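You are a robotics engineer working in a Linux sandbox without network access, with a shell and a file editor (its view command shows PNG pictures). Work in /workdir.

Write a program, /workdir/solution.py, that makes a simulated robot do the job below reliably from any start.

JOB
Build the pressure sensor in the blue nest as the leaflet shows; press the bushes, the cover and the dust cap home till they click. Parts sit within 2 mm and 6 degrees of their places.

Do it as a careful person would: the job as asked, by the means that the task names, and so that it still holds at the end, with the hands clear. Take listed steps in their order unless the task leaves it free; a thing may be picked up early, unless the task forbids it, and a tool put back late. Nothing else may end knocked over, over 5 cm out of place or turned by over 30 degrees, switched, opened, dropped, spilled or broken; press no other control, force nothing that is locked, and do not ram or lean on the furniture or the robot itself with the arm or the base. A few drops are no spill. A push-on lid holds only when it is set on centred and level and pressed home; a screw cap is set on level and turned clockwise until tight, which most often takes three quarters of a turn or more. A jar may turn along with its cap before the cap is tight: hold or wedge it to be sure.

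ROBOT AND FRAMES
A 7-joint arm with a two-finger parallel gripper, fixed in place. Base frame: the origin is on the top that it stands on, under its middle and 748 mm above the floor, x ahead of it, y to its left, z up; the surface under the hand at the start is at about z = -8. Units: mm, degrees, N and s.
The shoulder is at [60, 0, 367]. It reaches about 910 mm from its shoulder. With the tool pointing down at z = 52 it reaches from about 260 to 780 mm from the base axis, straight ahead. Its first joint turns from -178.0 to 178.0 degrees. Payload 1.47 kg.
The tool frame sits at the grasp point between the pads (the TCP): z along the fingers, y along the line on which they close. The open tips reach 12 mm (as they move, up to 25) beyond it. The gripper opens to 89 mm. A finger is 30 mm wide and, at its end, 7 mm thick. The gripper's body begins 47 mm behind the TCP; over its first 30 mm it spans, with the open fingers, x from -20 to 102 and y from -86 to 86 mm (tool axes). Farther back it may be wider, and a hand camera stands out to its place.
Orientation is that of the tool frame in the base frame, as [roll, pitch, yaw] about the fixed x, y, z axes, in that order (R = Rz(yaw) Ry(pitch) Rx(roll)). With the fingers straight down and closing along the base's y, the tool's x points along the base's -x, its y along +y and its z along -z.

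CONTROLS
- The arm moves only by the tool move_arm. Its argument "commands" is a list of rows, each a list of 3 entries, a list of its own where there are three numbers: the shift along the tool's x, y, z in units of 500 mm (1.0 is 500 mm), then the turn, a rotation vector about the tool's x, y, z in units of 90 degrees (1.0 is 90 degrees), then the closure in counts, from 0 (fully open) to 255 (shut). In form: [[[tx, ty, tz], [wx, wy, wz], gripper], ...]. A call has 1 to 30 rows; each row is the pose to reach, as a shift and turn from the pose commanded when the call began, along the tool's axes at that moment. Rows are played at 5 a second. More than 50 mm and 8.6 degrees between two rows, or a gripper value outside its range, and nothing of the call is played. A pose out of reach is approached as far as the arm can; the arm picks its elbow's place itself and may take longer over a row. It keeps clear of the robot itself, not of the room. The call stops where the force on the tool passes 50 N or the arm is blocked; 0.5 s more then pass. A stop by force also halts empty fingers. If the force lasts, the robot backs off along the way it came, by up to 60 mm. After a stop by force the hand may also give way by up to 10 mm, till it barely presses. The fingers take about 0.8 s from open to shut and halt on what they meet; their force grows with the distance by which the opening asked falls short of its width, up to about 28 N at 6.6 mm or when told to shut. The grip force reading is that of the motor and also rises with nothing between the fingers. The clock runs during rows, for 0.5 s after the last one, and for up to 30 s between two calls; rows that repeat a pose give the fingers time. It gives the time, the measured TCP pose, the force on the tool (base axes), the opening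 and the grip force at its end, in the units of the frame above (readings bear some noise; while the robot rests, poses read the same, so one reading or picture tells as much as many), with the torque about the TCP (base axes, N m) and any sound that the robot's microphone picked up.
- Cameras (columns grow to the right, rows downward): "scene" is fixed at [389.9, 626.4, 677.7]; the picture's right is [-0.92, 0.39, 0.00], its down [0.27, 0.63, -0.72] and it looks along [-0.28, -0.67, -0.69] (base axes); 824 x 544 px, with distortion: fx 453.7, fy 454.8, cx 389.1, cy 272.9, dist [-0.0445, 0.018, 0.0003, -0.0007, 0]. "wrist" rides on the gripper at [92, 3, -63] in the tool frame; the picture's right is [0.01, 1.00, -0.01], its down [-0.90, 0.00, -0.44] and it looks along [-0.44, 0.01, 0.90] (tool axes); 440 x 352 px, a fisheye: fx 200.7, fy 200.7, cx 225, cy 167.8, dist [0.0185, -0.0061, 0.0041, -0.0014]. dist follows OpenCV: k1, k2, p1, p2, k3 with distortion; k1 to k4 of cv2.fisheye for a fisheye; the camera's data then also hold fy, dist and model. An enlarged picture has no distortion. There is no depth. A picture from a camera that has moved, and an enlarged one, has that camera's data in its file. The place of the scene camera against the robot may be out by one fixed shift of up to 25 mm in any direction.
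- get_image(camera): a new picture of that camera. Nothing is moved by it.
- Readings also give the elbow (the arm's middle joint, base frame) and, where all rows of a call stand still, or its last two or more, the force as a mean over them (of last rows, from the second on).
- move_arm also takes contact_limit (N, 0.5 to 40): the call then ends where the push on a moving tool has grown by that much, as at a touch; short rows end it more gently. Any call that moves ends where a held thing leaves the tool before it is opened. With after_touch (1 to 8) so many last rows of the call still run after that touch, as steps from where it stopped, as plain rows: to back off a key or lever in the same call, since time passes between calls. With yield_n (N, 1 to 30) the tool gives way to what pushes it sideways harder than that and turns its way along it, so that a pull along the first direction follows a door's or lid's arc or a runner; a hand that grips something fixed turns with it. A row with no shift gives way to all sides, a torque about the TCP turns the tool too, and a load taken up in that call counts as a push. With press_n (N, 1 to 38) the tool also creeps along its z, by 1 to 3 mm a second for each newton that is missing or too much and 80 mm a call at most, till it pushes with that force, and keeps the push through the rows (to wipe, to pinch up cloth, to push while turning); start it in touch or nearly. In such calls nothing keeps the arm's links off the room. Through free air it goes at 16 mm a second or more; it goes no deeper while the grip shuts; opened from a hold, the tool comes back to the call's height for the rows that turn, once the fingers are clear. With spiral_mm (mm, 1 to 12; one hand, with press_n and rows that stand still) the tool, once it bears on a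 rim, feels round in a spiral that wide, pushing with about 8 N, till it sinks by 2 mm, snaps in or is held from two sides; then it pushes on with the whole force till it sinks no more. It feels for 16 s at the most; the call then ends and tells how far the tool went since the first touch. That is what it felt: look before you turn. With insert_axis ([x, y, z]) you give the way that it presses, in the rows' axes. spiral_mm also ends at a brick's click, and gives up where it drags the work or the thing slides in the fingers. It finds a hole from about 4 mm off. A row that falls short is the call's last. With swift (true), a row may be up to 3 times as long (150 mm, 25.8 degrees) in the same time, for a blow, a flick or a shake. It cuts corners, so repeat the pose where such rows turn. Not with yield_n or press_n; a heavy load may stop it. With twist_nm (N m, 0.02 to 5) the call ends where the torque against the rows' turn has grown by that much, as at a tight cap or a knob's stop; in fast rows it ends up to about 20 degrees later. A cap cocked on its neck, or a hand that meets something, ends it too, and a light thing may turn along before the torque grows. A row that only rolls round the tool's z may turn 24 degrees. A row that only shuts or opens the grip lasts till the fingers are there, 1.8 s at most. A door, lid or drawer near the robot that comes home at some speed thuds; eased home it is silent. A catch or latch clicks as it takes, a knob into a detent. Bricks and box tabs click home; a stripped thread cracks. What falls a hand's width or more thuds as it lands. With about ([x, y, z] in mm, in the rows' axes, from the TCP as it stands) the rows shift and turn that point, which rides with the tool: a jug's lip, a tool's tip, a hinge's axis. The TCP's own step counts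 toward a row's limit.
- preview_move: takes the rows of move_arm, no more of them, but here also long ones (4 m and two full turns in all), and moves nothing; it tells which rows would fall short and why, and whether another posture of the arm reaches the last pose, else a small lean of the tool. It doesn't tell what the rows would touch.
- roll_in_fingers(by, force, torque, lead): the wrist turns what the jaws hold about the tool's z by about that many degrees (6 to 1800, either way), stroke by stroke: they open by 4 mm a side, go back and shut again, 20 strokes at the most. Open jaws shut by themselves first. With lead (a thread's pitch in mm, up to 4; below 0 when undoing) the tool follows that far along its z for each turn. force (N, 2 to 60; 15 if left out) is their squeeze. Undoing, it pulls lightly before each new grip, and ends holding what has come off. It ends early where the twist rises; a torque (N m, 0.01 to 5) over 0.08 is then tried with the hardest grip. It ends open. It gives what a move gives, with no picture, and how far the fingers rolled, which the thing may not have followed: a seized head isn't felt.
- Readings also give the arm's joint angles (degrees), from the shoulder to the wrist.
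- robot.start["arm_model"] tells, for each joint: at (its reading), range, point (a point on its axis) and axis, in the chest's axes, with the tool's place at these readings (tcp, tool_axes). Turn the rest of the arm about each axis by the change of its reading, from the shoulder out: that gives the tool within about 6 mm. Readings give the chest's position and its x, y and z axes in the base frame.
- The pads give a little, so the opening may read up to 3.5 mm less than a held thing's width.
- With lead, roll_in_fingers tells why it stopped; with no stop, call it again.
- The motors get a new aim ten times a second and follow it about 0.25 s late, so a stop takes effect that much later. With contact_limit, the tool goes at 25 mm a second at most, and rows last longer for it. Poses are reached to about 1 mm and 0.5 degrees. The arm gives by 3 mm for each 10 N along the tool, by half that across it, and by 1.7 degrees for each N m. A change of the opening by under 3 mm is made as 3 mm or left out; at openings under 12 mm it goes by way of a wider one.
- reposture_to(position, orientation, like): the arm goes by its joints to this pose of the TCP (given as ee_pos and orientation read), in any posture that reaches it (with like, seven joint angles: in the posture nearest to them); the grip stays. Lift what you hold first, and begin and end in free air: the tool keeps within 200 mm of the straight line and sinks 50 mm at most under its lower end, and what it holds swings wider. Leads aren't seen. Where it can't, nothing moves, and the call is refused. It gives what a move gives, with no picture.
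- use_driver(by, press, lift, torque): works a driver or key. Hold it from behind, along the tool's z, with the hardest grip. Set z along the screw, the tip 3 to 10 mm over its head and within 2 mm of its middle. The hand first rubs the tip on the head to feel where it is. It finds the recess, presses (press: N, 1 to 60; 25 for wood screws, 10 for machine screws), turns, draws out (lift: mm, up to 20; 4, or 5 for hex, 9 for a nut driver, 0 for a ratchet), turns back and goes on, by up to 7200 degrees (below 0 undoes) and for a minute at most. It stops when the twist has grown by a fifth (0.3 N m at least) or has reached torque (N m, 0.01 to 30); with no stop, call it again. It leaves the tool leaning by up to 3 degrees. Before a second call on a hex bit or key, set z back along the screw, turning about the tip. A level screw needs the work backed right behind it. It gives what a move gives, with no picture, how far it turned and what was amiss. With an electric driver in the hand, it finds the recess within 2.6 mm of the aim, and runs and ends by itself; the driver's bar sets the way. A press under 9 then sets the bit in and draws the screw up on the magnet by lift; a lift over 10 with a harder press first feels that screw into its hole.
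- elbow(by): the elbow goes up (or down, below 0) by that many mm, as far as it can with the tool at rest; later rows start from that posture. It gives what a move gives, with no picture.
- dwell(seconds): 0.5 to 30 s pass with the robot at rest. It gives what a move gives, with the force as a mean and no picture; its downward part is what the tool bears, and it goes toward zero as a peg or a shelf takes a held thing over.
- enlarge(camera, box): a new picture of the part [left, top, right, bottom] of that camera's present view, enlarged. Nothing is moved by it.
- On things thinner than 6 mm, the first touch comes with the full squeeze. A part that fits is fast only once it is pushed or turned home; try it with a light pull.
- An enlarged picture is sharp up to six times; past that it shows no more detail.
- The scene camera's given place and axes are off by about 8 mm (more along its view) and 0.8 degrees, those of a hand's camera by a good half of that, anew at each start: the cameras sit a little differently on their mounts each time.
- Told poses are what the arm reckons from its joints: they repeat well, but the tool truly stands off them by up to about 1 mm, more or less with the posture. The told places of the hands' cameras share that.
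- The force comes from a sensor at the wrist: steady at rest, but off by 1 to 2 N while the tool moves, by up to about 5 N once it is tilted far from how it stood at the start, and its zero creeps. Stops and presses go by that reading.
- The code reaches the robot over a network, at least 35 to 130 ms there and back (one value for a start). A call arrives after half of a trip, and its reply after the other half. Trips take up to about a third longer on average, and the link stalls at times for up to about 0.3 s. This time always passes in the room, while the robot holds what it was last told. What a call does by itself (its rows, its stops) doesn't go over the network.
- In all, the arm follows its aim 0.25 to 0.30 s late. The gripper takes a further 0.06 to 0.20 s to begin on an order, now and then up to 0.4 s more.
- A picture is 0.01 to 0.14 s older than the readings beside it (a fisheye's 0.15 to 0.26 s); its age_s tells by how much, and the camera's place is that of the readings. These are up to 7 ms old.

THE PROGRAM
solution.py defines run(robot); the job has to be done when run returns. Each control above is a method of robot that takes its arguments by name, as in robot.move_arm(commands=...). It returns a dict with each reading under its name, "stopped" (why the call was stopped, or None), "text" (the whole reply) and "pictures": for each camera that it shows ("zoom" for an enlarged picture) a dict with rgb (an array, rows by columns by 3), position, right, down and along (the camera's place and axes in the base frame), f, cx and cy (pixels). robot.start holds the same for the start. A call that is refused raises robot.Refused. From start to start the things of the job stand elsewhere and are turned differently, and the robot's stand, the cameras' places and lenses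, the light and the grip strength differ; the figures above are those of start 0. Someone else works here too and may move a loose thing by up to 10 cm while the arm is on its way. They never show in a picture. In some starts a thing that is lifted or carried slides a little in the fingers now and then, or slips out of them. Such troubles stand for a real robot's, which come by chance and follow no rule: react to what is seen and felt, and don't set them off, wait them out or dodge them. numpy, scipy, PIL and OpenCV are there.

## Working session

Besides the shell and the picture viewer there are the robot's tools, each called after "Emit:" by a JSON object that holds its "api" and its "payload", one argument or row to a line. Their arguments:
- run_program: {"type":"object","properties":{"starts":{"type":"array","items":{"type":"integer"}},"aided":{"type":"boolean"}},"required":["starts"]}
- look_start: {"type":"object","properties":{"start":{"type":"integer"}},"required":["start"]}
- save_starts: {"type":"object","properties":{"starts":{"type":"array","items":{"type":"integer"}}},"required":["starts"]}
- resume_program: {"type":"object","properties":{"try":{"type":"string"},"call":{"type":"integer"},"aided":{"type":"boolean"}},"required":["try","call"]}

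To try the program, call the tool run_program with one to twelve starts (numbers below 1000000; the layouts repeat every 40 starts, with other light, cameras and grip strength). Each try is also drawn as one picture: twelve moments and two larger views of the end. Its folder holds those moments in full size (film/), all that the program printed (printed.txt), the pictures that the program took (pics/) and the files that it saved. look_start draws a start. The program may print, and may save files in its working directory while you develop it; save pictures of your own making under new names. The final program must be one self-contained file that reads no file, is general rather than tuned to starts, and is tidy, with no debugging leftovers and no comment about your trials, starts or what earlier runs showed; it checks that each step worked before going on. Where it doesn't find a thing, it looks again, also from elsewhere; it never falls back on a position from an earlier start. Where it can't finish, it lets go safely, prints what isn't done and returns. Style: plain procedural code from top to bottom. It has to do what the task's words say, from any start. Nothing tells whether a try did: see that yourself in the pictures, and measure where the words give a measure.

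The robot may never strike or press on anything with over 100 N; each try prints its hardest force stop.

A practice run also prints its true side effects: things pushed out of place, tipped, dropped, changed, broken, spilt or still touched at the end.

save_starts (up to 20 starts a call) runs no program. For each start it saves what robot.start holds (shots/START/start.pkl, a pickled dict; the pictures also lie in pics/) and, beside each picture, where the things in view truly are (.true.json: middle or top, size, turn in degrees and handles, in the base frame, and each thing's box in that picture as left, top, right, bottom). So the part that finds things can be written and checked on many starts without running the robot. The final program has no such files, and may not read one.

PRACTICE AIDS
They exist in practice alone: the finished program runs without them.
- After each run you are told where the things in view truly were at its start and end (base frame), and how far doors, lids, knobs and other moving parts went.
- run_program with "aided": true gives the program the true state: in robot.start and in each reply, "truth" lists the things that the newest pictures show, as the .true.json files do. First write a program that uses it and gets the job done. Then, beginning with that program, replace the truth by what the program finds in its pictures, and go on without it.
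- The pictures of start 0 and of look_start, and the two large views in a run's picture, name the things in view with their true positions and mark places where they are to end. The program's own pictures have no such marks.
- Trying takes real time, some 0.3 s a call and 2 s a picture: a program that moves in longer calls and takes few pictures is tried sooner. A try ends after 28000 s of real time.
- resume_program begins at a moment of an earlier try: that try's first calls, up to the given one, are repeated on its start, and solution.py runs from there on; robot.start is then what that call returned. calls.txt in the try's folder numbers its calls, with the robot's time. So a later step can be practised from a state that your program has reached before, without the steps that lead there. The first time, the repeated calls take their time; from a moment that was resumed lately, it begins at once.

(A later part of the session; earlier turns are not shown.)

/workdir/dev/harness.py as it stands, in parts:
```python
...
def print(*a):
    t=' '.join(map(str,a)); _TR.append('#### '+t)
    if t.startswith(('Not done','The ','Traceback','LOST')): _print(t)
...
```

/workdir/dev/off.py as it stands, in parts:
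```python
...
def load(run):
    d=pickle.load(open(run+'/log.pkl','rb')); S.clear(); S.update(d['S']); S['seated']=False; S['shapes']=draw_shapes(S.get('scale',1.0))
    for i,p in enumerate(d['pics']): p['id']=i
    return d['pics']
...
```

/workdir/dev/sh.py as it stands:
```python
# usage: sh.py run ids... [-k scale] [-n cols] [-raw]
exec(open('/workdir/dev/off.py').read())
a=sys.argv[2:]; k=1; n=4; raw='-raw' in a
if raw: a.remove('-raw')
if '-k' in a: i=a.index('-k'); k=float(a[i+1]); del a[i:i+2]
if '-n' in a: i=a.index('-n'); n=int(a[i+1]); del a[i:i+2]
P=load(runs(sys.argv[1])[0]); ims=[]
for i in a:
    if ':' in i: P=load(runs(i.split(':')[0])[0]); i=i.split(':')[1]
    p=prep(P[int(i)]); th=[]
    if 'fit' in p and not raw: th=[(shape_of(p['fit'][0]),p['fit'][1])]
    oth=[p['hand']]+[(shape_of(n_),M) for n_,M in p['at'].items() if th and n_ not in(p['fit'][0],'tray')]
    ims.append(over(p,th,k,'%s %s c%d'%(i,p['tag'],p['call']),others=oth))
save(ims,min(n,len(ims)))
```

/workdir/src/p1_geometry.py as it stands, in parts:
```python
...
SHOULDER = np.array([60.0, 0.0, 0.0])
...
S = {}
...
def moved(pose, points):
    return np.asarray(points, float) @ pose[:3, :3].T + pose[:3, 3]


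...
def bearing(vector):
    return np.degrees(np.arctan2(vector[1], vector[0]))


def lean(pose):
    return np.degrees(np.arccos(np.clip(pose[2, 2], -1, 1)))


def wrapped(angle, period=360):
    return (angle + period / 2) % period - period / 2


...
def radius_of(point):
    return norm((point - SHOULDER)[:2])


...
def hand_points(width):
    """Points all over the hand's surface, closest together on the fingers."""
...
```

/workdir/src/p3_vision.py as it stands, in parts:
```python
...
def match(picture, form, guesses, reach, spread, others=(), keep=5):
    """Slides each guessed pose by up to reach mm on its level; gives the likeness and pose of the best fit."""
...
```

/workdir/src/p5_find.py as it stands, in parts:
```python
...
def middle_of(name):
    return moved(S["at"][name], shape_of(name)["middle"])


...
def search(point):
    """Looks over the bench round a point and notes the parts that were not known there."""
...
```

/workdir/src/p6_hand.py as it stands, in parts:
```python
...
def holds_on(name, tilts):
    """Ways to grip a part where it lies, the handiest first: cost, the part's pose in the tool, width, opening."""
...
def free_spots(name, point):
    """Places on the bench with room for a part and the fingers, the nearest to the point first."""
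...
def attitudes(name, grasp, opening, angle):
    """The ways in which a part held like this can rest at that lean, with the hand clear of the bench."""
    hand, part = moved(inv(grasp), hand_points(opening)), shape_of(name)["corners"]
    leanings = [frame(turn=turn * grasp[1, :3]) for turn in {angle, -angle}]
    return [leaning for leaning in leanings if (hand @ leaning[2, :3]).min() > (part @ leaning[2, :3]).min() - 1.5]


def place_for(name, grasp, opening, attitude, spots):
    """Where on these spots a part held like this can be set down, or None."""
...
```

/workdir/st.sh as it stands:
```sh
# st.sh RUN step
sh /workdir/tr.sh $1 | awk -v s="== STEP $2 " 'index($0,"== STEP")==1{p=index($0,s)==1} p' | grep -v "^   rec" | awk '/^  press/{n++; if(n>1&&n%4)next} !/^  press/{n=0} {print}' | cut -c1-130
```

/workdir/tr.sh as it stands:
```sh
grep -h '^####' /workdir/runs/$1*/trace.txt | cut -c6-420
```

```bash
cd /workdir && sh st.sh 042_start107 block; sh st.sh 042_start102 "bush 2"
```

```text
== STEP block call 171
  see [48] 0.96 lean 0.0 err [0.3 1.  1.5] tilt 0
block misfit [166.9 -25.9  12.1] t 234.5
  see [49] 0.91 lean 0.0 err [0.3 1.  1.3] tilt 0
  at grip [-0.2, -0.1, -0.4] 0.37 slant 0
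  grip 25.1 25.2 [ 0.2 -0.2 -0.4]
   ! 186 [248.1, -258.0, 95.1] the held thing left the tool; the commanded pose is now the measured one None
LOST block 0.0 [ 249. -258.   59.]
  see [50] 0.35 lean 0.4 err [-114.7   48.6   38.3] tilt 90
  see [51] 0.23 lean 0.4 err [-114.7   48.6   38.3] tilt 90
  see [53] 0.9 lean 89.5 err [-0.4 -0.2  1.7] tilt 90
  see [54] 0.89 lean 90.3 err [0.2 0.2 1.4] tilt 90
block misfit [135.6 -20.3  91.8] t 278.9
  see [55] 0.95 lean 89.8 err [-0.1  0.3  0.8] tilt 90
  at grip [-0.2, 0.4, -0.4] -0.01 slant 0
  grip 25.1 25.2 [-0.4 -0.5 -0.1]
  held 56 [-0.22 -0.64  2.07 -0.15 -0.15  0.24] 0.83
  see [58] 0.96 lean 0.2 err [0.2 0.1 2.3] tilt 0
  see [60] 0.87 lean 90.2 err [0.7 0.3 0.9] tilt 90
  see [61] 0.95 lean 89.8 err [0.8 0.8 1.3] tilt 90
block misfit [136.5 -20.5  90.7] t 330.3
  see [62] 0.9 lean 90.4 err [0.6 0.8 1. ] tilt 90
  at grip [0.1, 0.3, -0.5] 0.3 slant 0
  grip 25.1 0.0 [ 0.1  0.2 -0.3]
  see [64] 0.96 lean 0.2 err [-0.1  0.4  2.2] tilt 0
  see [65] 0.0 lean 90.4 err [ 11.6 -57.2   1. ] tilt 90
  see [66] 0.0 lean 90.4 err [ 11.6 -57.2   1. ] tilt 90
  see [68] 0.96 lean 0.2 err [-0.3  0.   2.1] tilt 0
  see [69] 0.81 lean 90.0 err [ 0.5 -0.6  0.9] tilt 90
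  see [70] 0.96 lean 90.0 err [0.6 0.1 1. ] tilt 90
block misfit [135.6 -20.7  90.7] t 372.5
  see [71] 0.91 lean 90.6 err [ 0.6 -0.   1. ] tilt 90
  at grip [-0.4, 0.4, -0.8] -0.09 slant 1
  grip 25.1 25.2 [-0.2  0.1 -0. ]
  held 72 [ 0.09 -0.68 -0.06 -0.09 -0.24 -0.15] 0.71
  see [75] 0.88 lean 90.1 err [ 0.4 -0.1  0.7] tilt 90
  see [76] 0.95 lean 89.9 err [1.  0.8 1.4] tilt 90
block misfit [150.8 -20.4  91.9] t 416.3
  see [77] 0.95 lean 89.8 err [ 1.1 -0.2  1. ] tilt 90
  at grip [-0.7, 0.2, -0.7] 0.65 slant 0
  grip 25.1 25.2 [-0.1 -0.1 -0.7]
  held 78 [-0.17 -0.81 -0.03  0.03 -0.33 -0.05] 0.79
  see [81] 0.89 lean 90.2 err [-0.2 -0.3  1.1] tilt 90
  see [82] 0.96 lean 90.0 err [0.  0.3 1.2] tilt 90
block misfit [150.4 -20.5  92. ] t 464.0
  see [83] 0.92 lean 90.2 err [ 1.  -0.4  1.1] tilt 90
  at grip [-0.5, 0.3, -1.0] 1.33 slant 20
  grip 25.1 25.2 [-0.3 -0.2 -1.2]
  held 84 [-0.05 -0.98  0.14  0.04 -0.07  0.01] 0.88
  see [86] 0.98 lean 0.2 err [ 0.4 -0.2  1.2] tilt 0
  see [87] 0.96 lean 0.0 err [0.6 0.5 1.3] tilt 0
block misfit [140.6 -26.1  50.7] t 512.9
  see [88] 0.94 lean 0.0 err [0.9 0.3 1.3] tilt 0
  at grip [-0.7, 0.5, -0.8] 0.14 slant 0
  grip 10.5 10.4 [-0.1 -0.2 -0.1]
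  held 89 [ 0.28 -0.9  -0.04 -0.52  0.37  0.28] 0.75
  held 90 [-0.2   0.04  0.17 -0.02 -0.07 -0.06] 0.75
  seat 91 [-0.19 -0.1   0.17] -0.37 0.75
  down (0, 0) [ 0.28  0.05 -2.92] [-0.1 -0.  -0.1] [-0.5, 0.7, -0.9]
  see [92] 0.97 lean 0.3 err [0.7 0.9 0.3] tilt 0
  seat 93 [-0.64 -0.09  0.19] -0.39 0.8
block misfit [ 0.3 -0.1  0.3] t 544.8
== STEP bush 2 call 170
  see [56] 0.92 lean 0.0 err [-0.7  1.2 -1.3] tilt 0
bush 2 misfit [535.  -13.4   0. ] t 238.5
  see [57] 0.9 lean 0.0 err [-0.2  0.9 -1.3] tilt 0
  at grip [0.0, 0.4, -0.1] 0.23 slant 0
  grip 16.1 14.7 [-0.2 -0.2 -0.2]
  held 58 [ 0.25 -0.64  0.41 -0.23  0.25 -0.19] 0.77
  held 59 [ 0.06 -0.04 -0.15  0.05  0.05 -0.3 ] 0.74
  seat 60 [ 0.2   0.21 -0.01] -0.18 0.72
  down (0, 0) [  0.27  -0.11 -12.03] [-0.1  0.1  0.1] [0.0, 0.4, -0.5]
   ! 193 [268.0, -60.6, 42.1] stopped in row 3: it sank and bears again, or is held from two sides; the commanded pose is now the 
  spiral [-0.47  0.29 -2.53] [ 0.5  1.4 -0.7] [-0.5, -0.3, 1.1]
  see [61] 0.95 lean 0.3 err [-1.7  0.7 -0.3] tilt 0
  seat 62 [-0.88  0.24  0.01] -0.02 0.7
bush 2 misfit [0.1 1.4 0.3] t 289.9
   ! 205 [267.3, -60.6, 45.1] stopped in row 3: the force on the tool passed its limit at 50 N (the readings are from after the st
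  press 0.24 [0.9 1.4] [0.1, 0.0, 0.9] True 0.0
  ease 2.24 [0.6 1.4] [-0.1, 0.3, -0.5] 0.0
  see [63] 0.95 lean 0.0 err [-1.7  0.8 -0.6] tilt 0
  seat 64 [-0.81  0.2   0.07] -0.02 0.67
bush 2 misfit [0.1 0.2 0. ] t 310.1
```

```bash
cd /workdir && grep -E "^(20[2-7]) " runs/042_start102/trace.txt | cut -c1-330; python3 dev/sh.py 042_start110 68 70 85 87 122 123 132 162 163 164 165 229 -k 1 -n 4
```

```text
202 297.4 rep [269.3, -61.2, 66.6] [-179.8, 0.1, -148.5] F[0.1, 0.1, -0.3] w0.0 g21.8 j[-15, 3, 2, 178, 8, -1, 127]   
203 299.2 mov [268.9, -61.3, 49.7] [-179.8, 0.1, -148.5] F[0.0, 0.2, -0.3] w0.0 g22.1 j[-18, 10, 4, 176, 7, -7, 127] {'contact_limit': 4}  
204 300.8 mov [268.8, -61.3, 46.3] [-179.8, 0.1, -148.5] F[0.1, -0.1, 0.7] w0.0 g21.7 j[-18, 12, 4, 176, 7, -8, 127] {'contact_limit': 3} stopped in row 5: the force on the tool changed by as much as was asked; the commanded pose now lies on the ro 
205 302.4 mov [267.3, -60.6, 45.1] [-179.8, 0.0, -148.5] F[0.1, 0.0, 0.9] w0.0 g21.9 j[-18, 12, 5, 176, 7, -9, 127]  stopped in row 3: the force on the tool passed its limit at 50 N (the readings are from after the stop); the c snap
206 303.6 mov [267.5, -60.4, 47.1] [-179.8, 0.1, -148.4] F[-0.1, 0.3, -0.5] w0.0 g21.6 j[-18, 12, 5, 176, 7, -8, 127]   
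207 305.0 mov [267.7, -60.7, 58.8] [-179.8, 0.1, -148.5] F[0.2, 0.1, -0.6] w0.0 g21.5 j[-18, 6, 4, 177, 8, -4, 127]   
```

View /workdir/view/s.png

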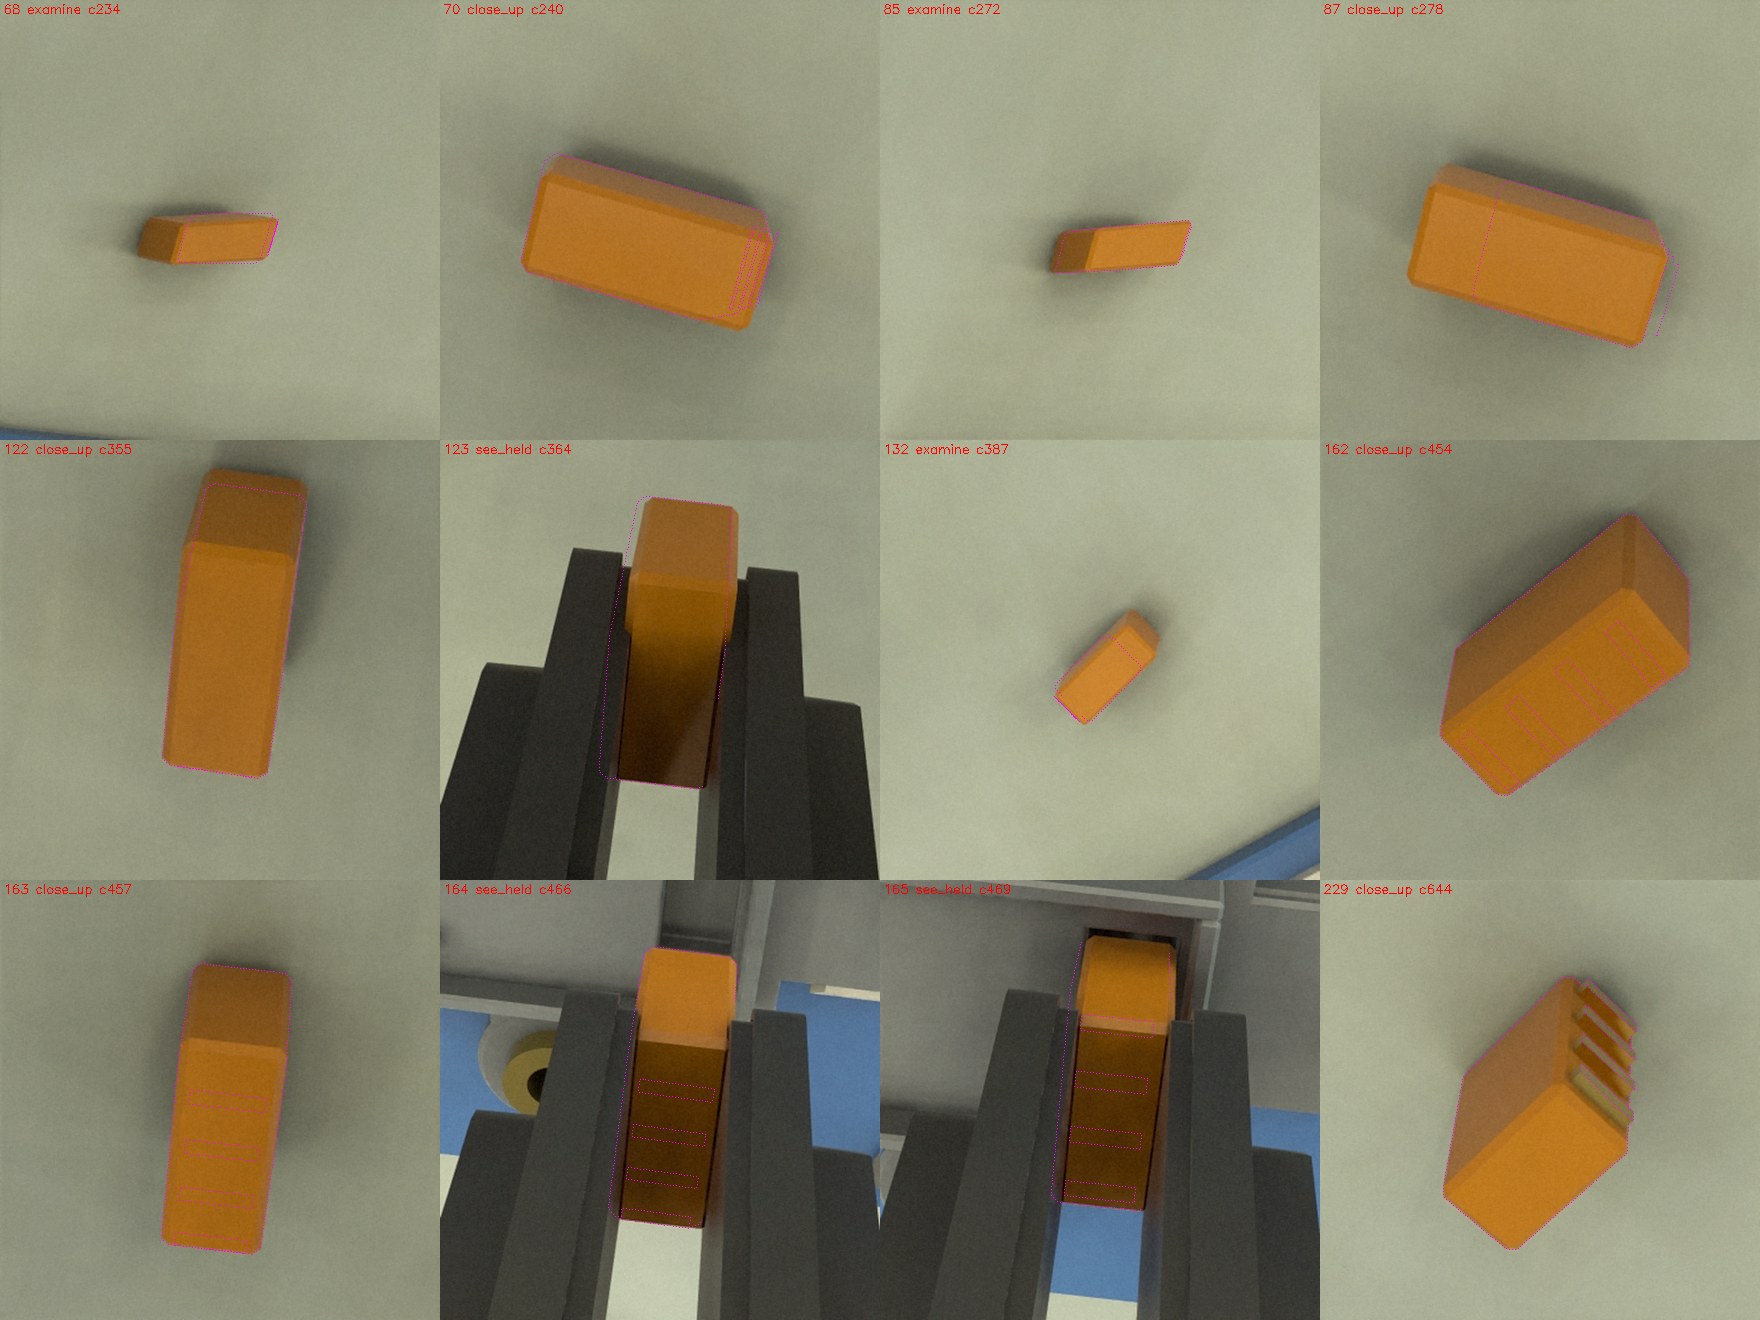

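```bash
cd /workdir && python3 - <<'EOF'
import re,glob,pickle
d=pickle.load(open('runs/042_start102/log.pkl','rb')); print(d['S']['arm']['range'])
for r in sorted(glob.glob('runs/04[12]_*'))+glob.glob('runs/03[234]_start99'):
    L=open(r+'/trace.txt').read().split('\n'); out=[]; name=''
    for i,l in enumerate(L):
        m=re.match(r'#### == STEP (.*) call',l)
        if m: name=m.group(1); cur=[]
        if l.startswith('####   press'):
            cur.append(re.search(r', (\S+)\] (True|False)',l).group(1)[:-2])
            k=i-1
            while L[k].startswith('#'): k-=1
            j=re.search(r'j\[(.*?)\]',L[k]).group(1).split(', ')[3]
        if l.startswith('####   ease') and name[:4] in('bush','cove','cap'): out.append('%s j%s %s'%(name[:3],j,' '.join(cur))); cur=[]
    print(r[5:],' | '.join(out))
EOF
grep -B3 -A2 "passed its limit" runs/032_start99/trace.txt | cut -c1-260
```

```text
[[-175.0, 175.0], [-116.0, 118.0], [-175.0, 175.0], [-3.0, 181.0], [-175.0, 175.0], [-95.0, 178.0], [-175.0, 175.0]]
041_start91 bus j143 4 8 10 | bus j127 3 6 10 14 | cov j137 3 6 10 16 18 | cap j137 3 6 10 14 17
041_start92 bus j143 4 8 10 | bus j153 4 9 14 18 23 28 | cov j150 4 8 13 16 | cap j150 4 8 12 17 21 26
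041_start93 bus j139 4 8 12 14 | bus j150 4 9 14 16 | cov j146 4 8 12 19 23 25 | cap j146 4 8 12 16 21
041_start94 bus j136 3 7 11 15 21 | bus j148 4 8 13 17 25 26 | cov j144 3 7 11 18 20 | cap j144 3 7 11 13
041_start95 bus j141 4 8 12 16 21 | bus j154 4 9 14 16 | cov j150 4 8 13 19 22 | cap j150 4 8 13 17 22 24
041_start96 bus j141 4 8 12 17 20 26 | bus j152 4 9 14 18 23 | cov j149 4 8 12 19 21 | cap j149 4 8 12 15
041_start97 bus j126 3 7 10 14 19 | bus j140 4 8 13 16 21 | cov j134 4 7 11 15 | cap j134 3 6 11 15 17
041_start98 bus j144 4 9 13 20 22 | bus j154 6 9 12 | cov j150 4 9 12 15 | cap j150 4 8 12 16 22 26
042_start101 bus j132 3 6 10 13 | bus j147 4 8 12 17 22 | cov j141 3 7 13 16 20 | cap j141 3 7 10 15 19 23 28
042_start102 bus j170 10 10 | bus j176 0 | cov j176 0 9 | cap j176 4 10 13
042_start103 bus j146 4 8 13 18 | bus j133 3 7 11 17 21 23 | cov j142 3 7 11 18 22 23 | cap j142 4 8 11 15 19 22
042_start104 bus j152 5 9 14 18 26 28 | bus j163 5 10 13 | cov j160 5 9 14 18 | cap j160 4 9 14 16
042_start107 bus j152 3 8 11 | bus j165 4 9 14 21 26 32 | cov j161 3 8 11 | cap j160 3 7 12 16
042_start108 bus j154 5 9 14 20 27 30 | bus j167 6 11 16 22 26 | cov j162 5 10 14 20 28 29 | cap j162 5 9 14 17
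042_start109 bus j152 4 8 13 16 | bus j163 4 10 15 21 23 | cov j159 5 9 14 21 23 | cap j159 4 8 11
042_start110 bus j137 3 7 12 16 22 24 | bus j148 4 8 13 17 22 | cov j144 3 8 14 18 20 | cap j144 4 8 13 17 21 23
033_start99 
032_start99 bus j164 5 11 19 24 33 | bus j175 1 | cov j172 6 11 19 25
034_start99 
156 212.1 rep [286.9, -12.2, 74.4] [-180.0, 0.0, 11.5] F[0.4, -0.3, 0.1] w0.0 g21.4 j[-1, 1, -2, 176, 0, 3, -14]   
157 213.9 mov [287.3, -12.6, 57.5] [-180.0, 0.0, 11.4] F[0.3, -0.1, 0.1] w0.0 g20.8 j[-3, 8, 0, 175, 1, -3, -15] {'contact_limit': 4}  
158 215.7 mov [287.4, -12.4, 54.1] [-180.0, 0.0, 11.4] F[0.4, -0.2, 0.1] w0.0 g21.6 j[-3, 9, 0, 175, 1, -4, -15] {'contact_limit': 3} stopped in row 5: the force on the tool changed by as much as was asked; the commanded pose now lies on the ro 
159 218.1 mov [285.8, -12.1, 53.3] [-180.0, 0.0, 11.4] F[1.2, -0.1, 1.5] w0.0 g21.0 j[-3, 9, 0, 175, 1, -4, -15] {'press_n': 6, 'insert_axis': [-0.0, -1.2246467991473532e-16, 1.0]} stopped in row 8: the force on the tool passed its limit at 70 N (the readings 
####    ! 159 [285.8, -12.1, 53.3] stopped in row 8: the force on the tool passed its limit at 70 N (the readings are from after the stop); the commanded pose is now the measured one snap
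####   press 6 0.57 [-1.5 -0.6] [1.2, -0.1, 1.5] True 0.0
160 219.3 mov [286.1, -12.2, 54.8] [-180.0, 0.0, 11.4] F[0.3, 0.0, 0.0] w0.0 g21.2 j[-3, 9, 0, 175, 1, -4, -15]   
```

```bash
cd /workdir && cat > /tmp/t.py <<'EOF'
exec(open('/workdir/dev/off.py').read())
P=load('runs/042_start107')
for i in (54,61,76,82):
    p=P[i]; S.update(held=None,tool=p['tool'],width=p['width'],at=dict(p['at']),tried=[]); name='block'; S['at'][name]=p['fit'][1]
    M=S['at'][name]; print(i,M[:3,3].round(),'r',radius_of(M[:3,3]).round(),'top toward',wrapped(bearing(M[:3,2])-bearing(M[:3,3]-SHOULDER)).round())
    holds, spots = holds_on(name, range(-180, 180, 10)), free_spots(name, middle_of(name))
    print(len(holds),np.round(spots))
    for h in holds:
        if h[2]>20:
            T=M@inv(h[1]); at=attitudes(name,h[1],h[3],0)
            print('  cost %.1f slant %.0f after %.0f'%(h[0],180-lean(T),180-lean(inv(h[1]))),len(at),[place_for(name,h[1],h[3],a,spots) is not None for a in at], (moved(inv(h[1]), hand_points(h[3]))[:,2].min()).round(1))
EOF
python3 /tmp/t.py
```

```text
54 [ 355. -309.    3.] r 428.0 top toward 63.0
45 [[ 360. -258.   -2.]
 [ 418. -291.   -2.]
 [ 362. -228.   -2.]
 [ 422. -231.   -2.]
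 [ 393. -200.   -2.]
 [ 423. -202.   -2.]]
  cost 3.3 slant 1 after 90 0 [] -27.5
  cost 3.3 slant 1 after 90 0 [] -27.5
  cost 3.3 slant 1 after 90 0 [] -27.5
  cost 3.4 slant 10 after 80 0 [] -15.0
  cost 3.6 slant 10 after 100 0 [] -65.4
  cost 4.3 slant 20 after 110 0 [] -101.2
  cost 4.3 slant 20 after 70 0 [] -11.2
  cost 4.4 slant 10 after 80 0 [] -14.8
  cost 4.5 slant 10 after 100 0 [] -65.5
  cost 4.5 slant 1 after 90 0 [] -93.5
  cost 4.6 slant 1 after 90 0 [] -93.5
  cost 4.6 slant 1 after 90 0 [] -93.5
  cost 4.7 slant 10 after 80 0 [] -85.2
  cost 4.9 slant 10 after 100 0 [] -107.8
  cost 5.3 slant 10 after 100 0 [] -65.7
  cost 5.3 slant 20 after 110 0 [] -101.6
  cost 5.3 slant 20 after 70 0 [] -10.9
  cost 5.3 slant 10 after 80 0 [] -14.6
  cost 5.6 slant 20 after 110 0 [] -118.8
  cost 5.6 slant 20 after 70 0 [] -73.3
  cost 5.7 slant 10 after 80 0 [] -85.0
  cost 5.7 slant 30 after 120 0 [] -136.9
  cost 5.8 slant 10 after 100 0 [] -107.9
  cost 6.2 slant 20 after 110 0 [] -101.9
  cost 6.3 slant 20 after 70 0 [] -10.5
  cost 6.6 slant 10 after 100 0 [] -108.1
  cost 6.6 slant 20 after 110 0 [] -119.1
  cost 6.6 slant 20 after 70 0 [] -73.0
  cost 6.6 slant 10 after 80 0 [] -84.8
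  cost 6.7 slant 30 after 120 0 [] -137.4
  cost 7.0 slant 30 after 120 0 [] -136.9
  cost 7.1 slant 30 after 60 0 [] -55.2
  cost 7.5 slant 20 after 110 0 [] -119.5
  cost 7.6 slant 20 after 70 0 [] -72.6
  cost 7.7 slant 30 after 120 0 [] -137.9
  cost 7.7 slant 40 after 130 0 [] -169.8
  cost 8.0 slant 30 after 120 0 [] -137.4
  cost 8.1 slant 30 after 60 0 [] -54.7
  cost 9.0 slant 40 after 130 0 [] -170.6
  cost 9.0 slant 30 after 120 0 [] -137.9
  cost 9.1 slant 30 after 60 0 [] -54.2
  cost 10.2 slant 50 after 140 0 [] -197.1
  cost 10.3 slant 40 after 130 0 [] -171.4
  cost 11.7 slant 50 after 140 0 [] -198.2
  cost 13.2 slant 50 after 140 0 [] -199.4
61 [ 369. -255.    3.] r 401.0 top toward -130.0
45 [[ 360. -258.   -2.]
 [ 390. -260.   -2.]
 [ 363. -198.   -2.]
 [ 393. -200.   -2.]
 [ 418. -291.   -2.]
 [ 365. -168.   -2.]]
  cost 2.9 slant 1 after 90 0 [] -93.3
  cost 2.9 slant 1 after 90 0 [] -93.3
  cost 2.9 slant 1 after 90 0 [] -93.3
  cost 3.2 slant 10 after 80 0 [] -84.9
  cost 3.2 slant 10 after 100 0 [] -107.5
  cost 4.1 slant 20 after 70 0 [] -73.1
  cost 4.1 slant 10 after 80 0 [] -84.8
  cost 4.1 slant 20 after 110 0 [] -118.6
  cost 4.2 slant 10 after 100 0 [] -107.7
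  cost 4.6 slant 1 after 90 0 [] -27.3
  cost 4.6 slant 1 after 90 0 [] -27.3
  cost 4.6 slant 1 after 90 0 [] -27.3
  cost 4.9 slant 10 after 80 0 [] -14.7
  cost 4.9 slant 10 after 100 0 [] -65.1
  cost 5.0 slant 10 after 80 0 [] -84.6
  cost 5.1 slant 20 after 70 0 [] -72.8
  cost 5.1 slant 10 after 100 0 [] -107.9
  cost 5.1 slant 20 after 110 0 [] -118.9
  cost 5.5 slant 30 after 60 0 [] -55.2
  cost 5.6 slant 30 after 120 0 [] -136.9
  cost 5.8 slant 20 after 110 0 [] -101.0
  cost 5.8 slant 10 after 80 0 [] -14.6
  cost 5.8 slant 10 after 100 0 [] -65.3
  cost 6.0 slant 20 after 70 0 [] -72.4
  cost 6.1 slant 20 after 110 0 [] -119.2
  cost 6.5 slant 30 after 60 0 [] -54.7
  cost 6.6 slant 30 after 120 0 [] -137.4
  cost 6.7 slant 10 after 80 0 [] -14.4
  cost 6.8 slant 20 after 110 0 [] -101.4
  cost 6.8 slant 10 after 100 0 [] -65.5
  cost 7.3 slant 30 after 120 0 [] -136.9
  cost 7.5 slant 30 after 60 0 [] -54.2
  cost 7.5 slant 40 after 50 0 [] -33.5
  cost 7.6 slant 30 after 120 0 [] -137.9
  cost 7.8 slant 20 after 110 0 [] -101.7
  cost 8.2 slant 20 after 70 0 [] -10.7
  cost 8.3 slant 30 after 120 0 [] -137.4
  cost 8.6 slant 20 after 70 0 [] -11.0
  cost 8.6 slant 20 after 70 0 [] -10.3
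  cost 8.8 slant 40 after 50 0 [] -32.6
  cost 9.3 slant 30 after 120 0 [] -137.9
  cost 9.3 slant 40 after 130 0 [] -169.8
  cost 10.1 slant 40 after 50 0 [] -31.8
  cost 10.6 slant 40 after 130 0 [] -170.6
  cost 11.9 slant 40 after 130 0 [] -171.4
76 [ 373. -195.    3.] r 369.0 top toward -130.0
41 [[ 363. -198.   -2.]
 [ 362. -228.   -2.]
 [ 392. -230.   -2.]
 [ 423. -202.   -2.]
 [ 367. -138.   -2.]
 [ 425. -172.   -2.]]
  cost 2.9 slant 1 after 90 0 [] -93.3
  cost 2.9 slant 1 after 90 0 [] -93.3
  cost 2.9 slant 1 after 90 0 [] -93.3
  cost 3.2 slant 10 after 80 0 [] -84.9
  cost 3.2 slant 10 after 100 0 [] -107.6
  cost 4.1 slant 20 after 70 0 [] -73.1
  cost 4.1 slant 10 after 80 0 [] -84.8
  cost 4.1 slant 20 after 110 0 [] -118.6
  cost 4.1 slant 10 after 100 0 [] -107.7
  cost 4.6 slant 1 after 90 0 [] -27.3
  cost 4.6 slant 1 after 90 0 [] -27.3
  cost 4.6 slant 1 after 90 0 [] -27.3
  cost 4.9 slant 10 after 80 0 [] -14.7
  cost 4.9 slant 10 after 100 0 [] -65.1
  cost 5.0 slant 10 after 80 0 [] -84.6
  cost 5.1 slant 20 after 70 0 [] -72.8
  cost 5.1 slant 10 after 100 0 [] -107.9
  cost 5.1 slant 20 after 110 0 [] -118.9
  cost 5.5 slant 30 after 60 0 [] -55.2
  cost 5.6 slant 30 after 120 0 [] -136.9
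  cost 5.8 slant 20 after 110 0 [] -101.0
  cost 5.8 slant 10 after 80 0 [] -14.6
  cost 5.8 slant 10 after 100 0 [] -65.3
  cost 6.0 slant 20 after 70 0 [] -72.4
  cost 6.1 slant 20 after 110 0 [] -119.3
  cost 6.5 slant 30 after 60 0 [] -54.7
  cost 6.6 slant 30 after 120 0 [] -137.4
  cost 6.7 slant 10 after 80 0 [] -14.4
  cost 6.8 slant 20 after 110 0 [] -101.4
  cost 6.8 slant 10 after 100 0 [] -65.5
  cost 7.3 slant 30 after 120 0 [] -136.9
  cost 7.5 slant 30 after 60 0 [] -54.2
  cost 7.6 slant 30 after 120 0 [] -137.9
  cost 7.8 slant 20 after 110 0 [] -101.7
  cost 8.3 slant 30 after 120 0 [] -137.4
  cost 9.3 slant 30 after 120 0 [] -137.9
  cost 9.3 slant 40 after 130 0 [] -169.8
  cost 9.3 slant 20 after 70 0 [] -10.3
  cost 10.6 slant 40 after 130 0 [] -170.6
  cost 10.9 slant 20 after 70 0 [] -10.7
  cost 11.9 slant 40 after 130 0 [] -171.4
82 [ 372. -194.    3.] r 367.0 top toward -130.0
41 [[ 363. -198.   -2.]
 [ 393. -200.   -2.]
 [ 395. -170.   -2.]
 [ 367. -138.   -2.]
 [ 360. -258.   -2.]
 [ 425. -172.   -2.]]
  cost 2.9 slant 0 after 90 0 [] -93.4
  cost 2.9 slant 0 after 90 0 [] -93.4
  cost 2.9 slant 0 after 90 0 [] -93.4
  cost 3.2 slant 10 after 80 0 [] -85.0
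  cost 3.2 slant 10 after 100 0 [] -107.6
  cost 4.1 slant 20 after 70 0 [] -73.2
  cost 4.1 slant 20 after 110 0 [] -118.6
  cost 4.1 slant 10 after 80 0 [] -84.8
  cost 4.1 slant 10 after 100 0 [] -107.8
  cost 4.6 slant 0 after 90 0 [] -27.4
  cost 4.6 slant 0 after 90 0 [] -27.4
  cost 4.6 slant 0 after 90 0 [] -27.4
  cost 4.9 slant 10 after 100 0 [] -65.2
  cost 4.9 slant 10 after 80 0 [] -14.8
  cost 5.1 slant 10 after 80 0 [] -84.7
  cost 5.1 slant 10 after 100 0 [] -108.0
  cost 5.1 slant 20 after 70 0 [] -72.8
  cost 5.1 slant 20 after 110 0 [] -119.0
  cost 5.6 slant 30 after 120 0 [] -136.9
  cost 5.6 slant 30 after 60 0 [] -55.2
  cost 5.8 slant 20 after 110 0 [] -101.1
  cost 5.8 slant 10 after 100 0 [] -65.4
  cost 5.8 slant 10 after 80 0 [] -14.6
  cost 6.1 slant 20 after 70 0 [] -72.5
  cost 6.1 slant 20 after 110 0 [] -119.3
  cost 6.6 slant 30 after 120 0 [] -137.4
  cost 6.6 slant 30 after 60 0 [] -54.7
  cost 6.8 slant 10 after 100 0 [] -65.5
  cost 6.8 slant 10 after 80 0 [] -14.5
  cost 6.8 slant 20 after 110 0 [] -101.4
  cost 7.3 slant 30 after 120 0 [] -136.9
  cost 7.6 slant 30 after 120 0 [] -137.9
  cost 7.6 slant 30 after 60 0 [] -54.2
  cost 7.8 slant 20 after 110 0 [] -101.8
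  cost 8.3 slant 30 after 120 0 [] -137.4
  cost 9.3 slant 30 after 120 0 [] -137.9
  cost 9.3 slant 40 after 130 0 [] -169.8
  cost 10.0 slant 20 after 70 0 [] -10.4
  cost 10.6 slant 40 after 130 0 [] -170.6
  cost 11.0 slant 20 after 70 1 [True] -0.5
  cost 11.9 slant 40 after 130 0 [] -171.4
```

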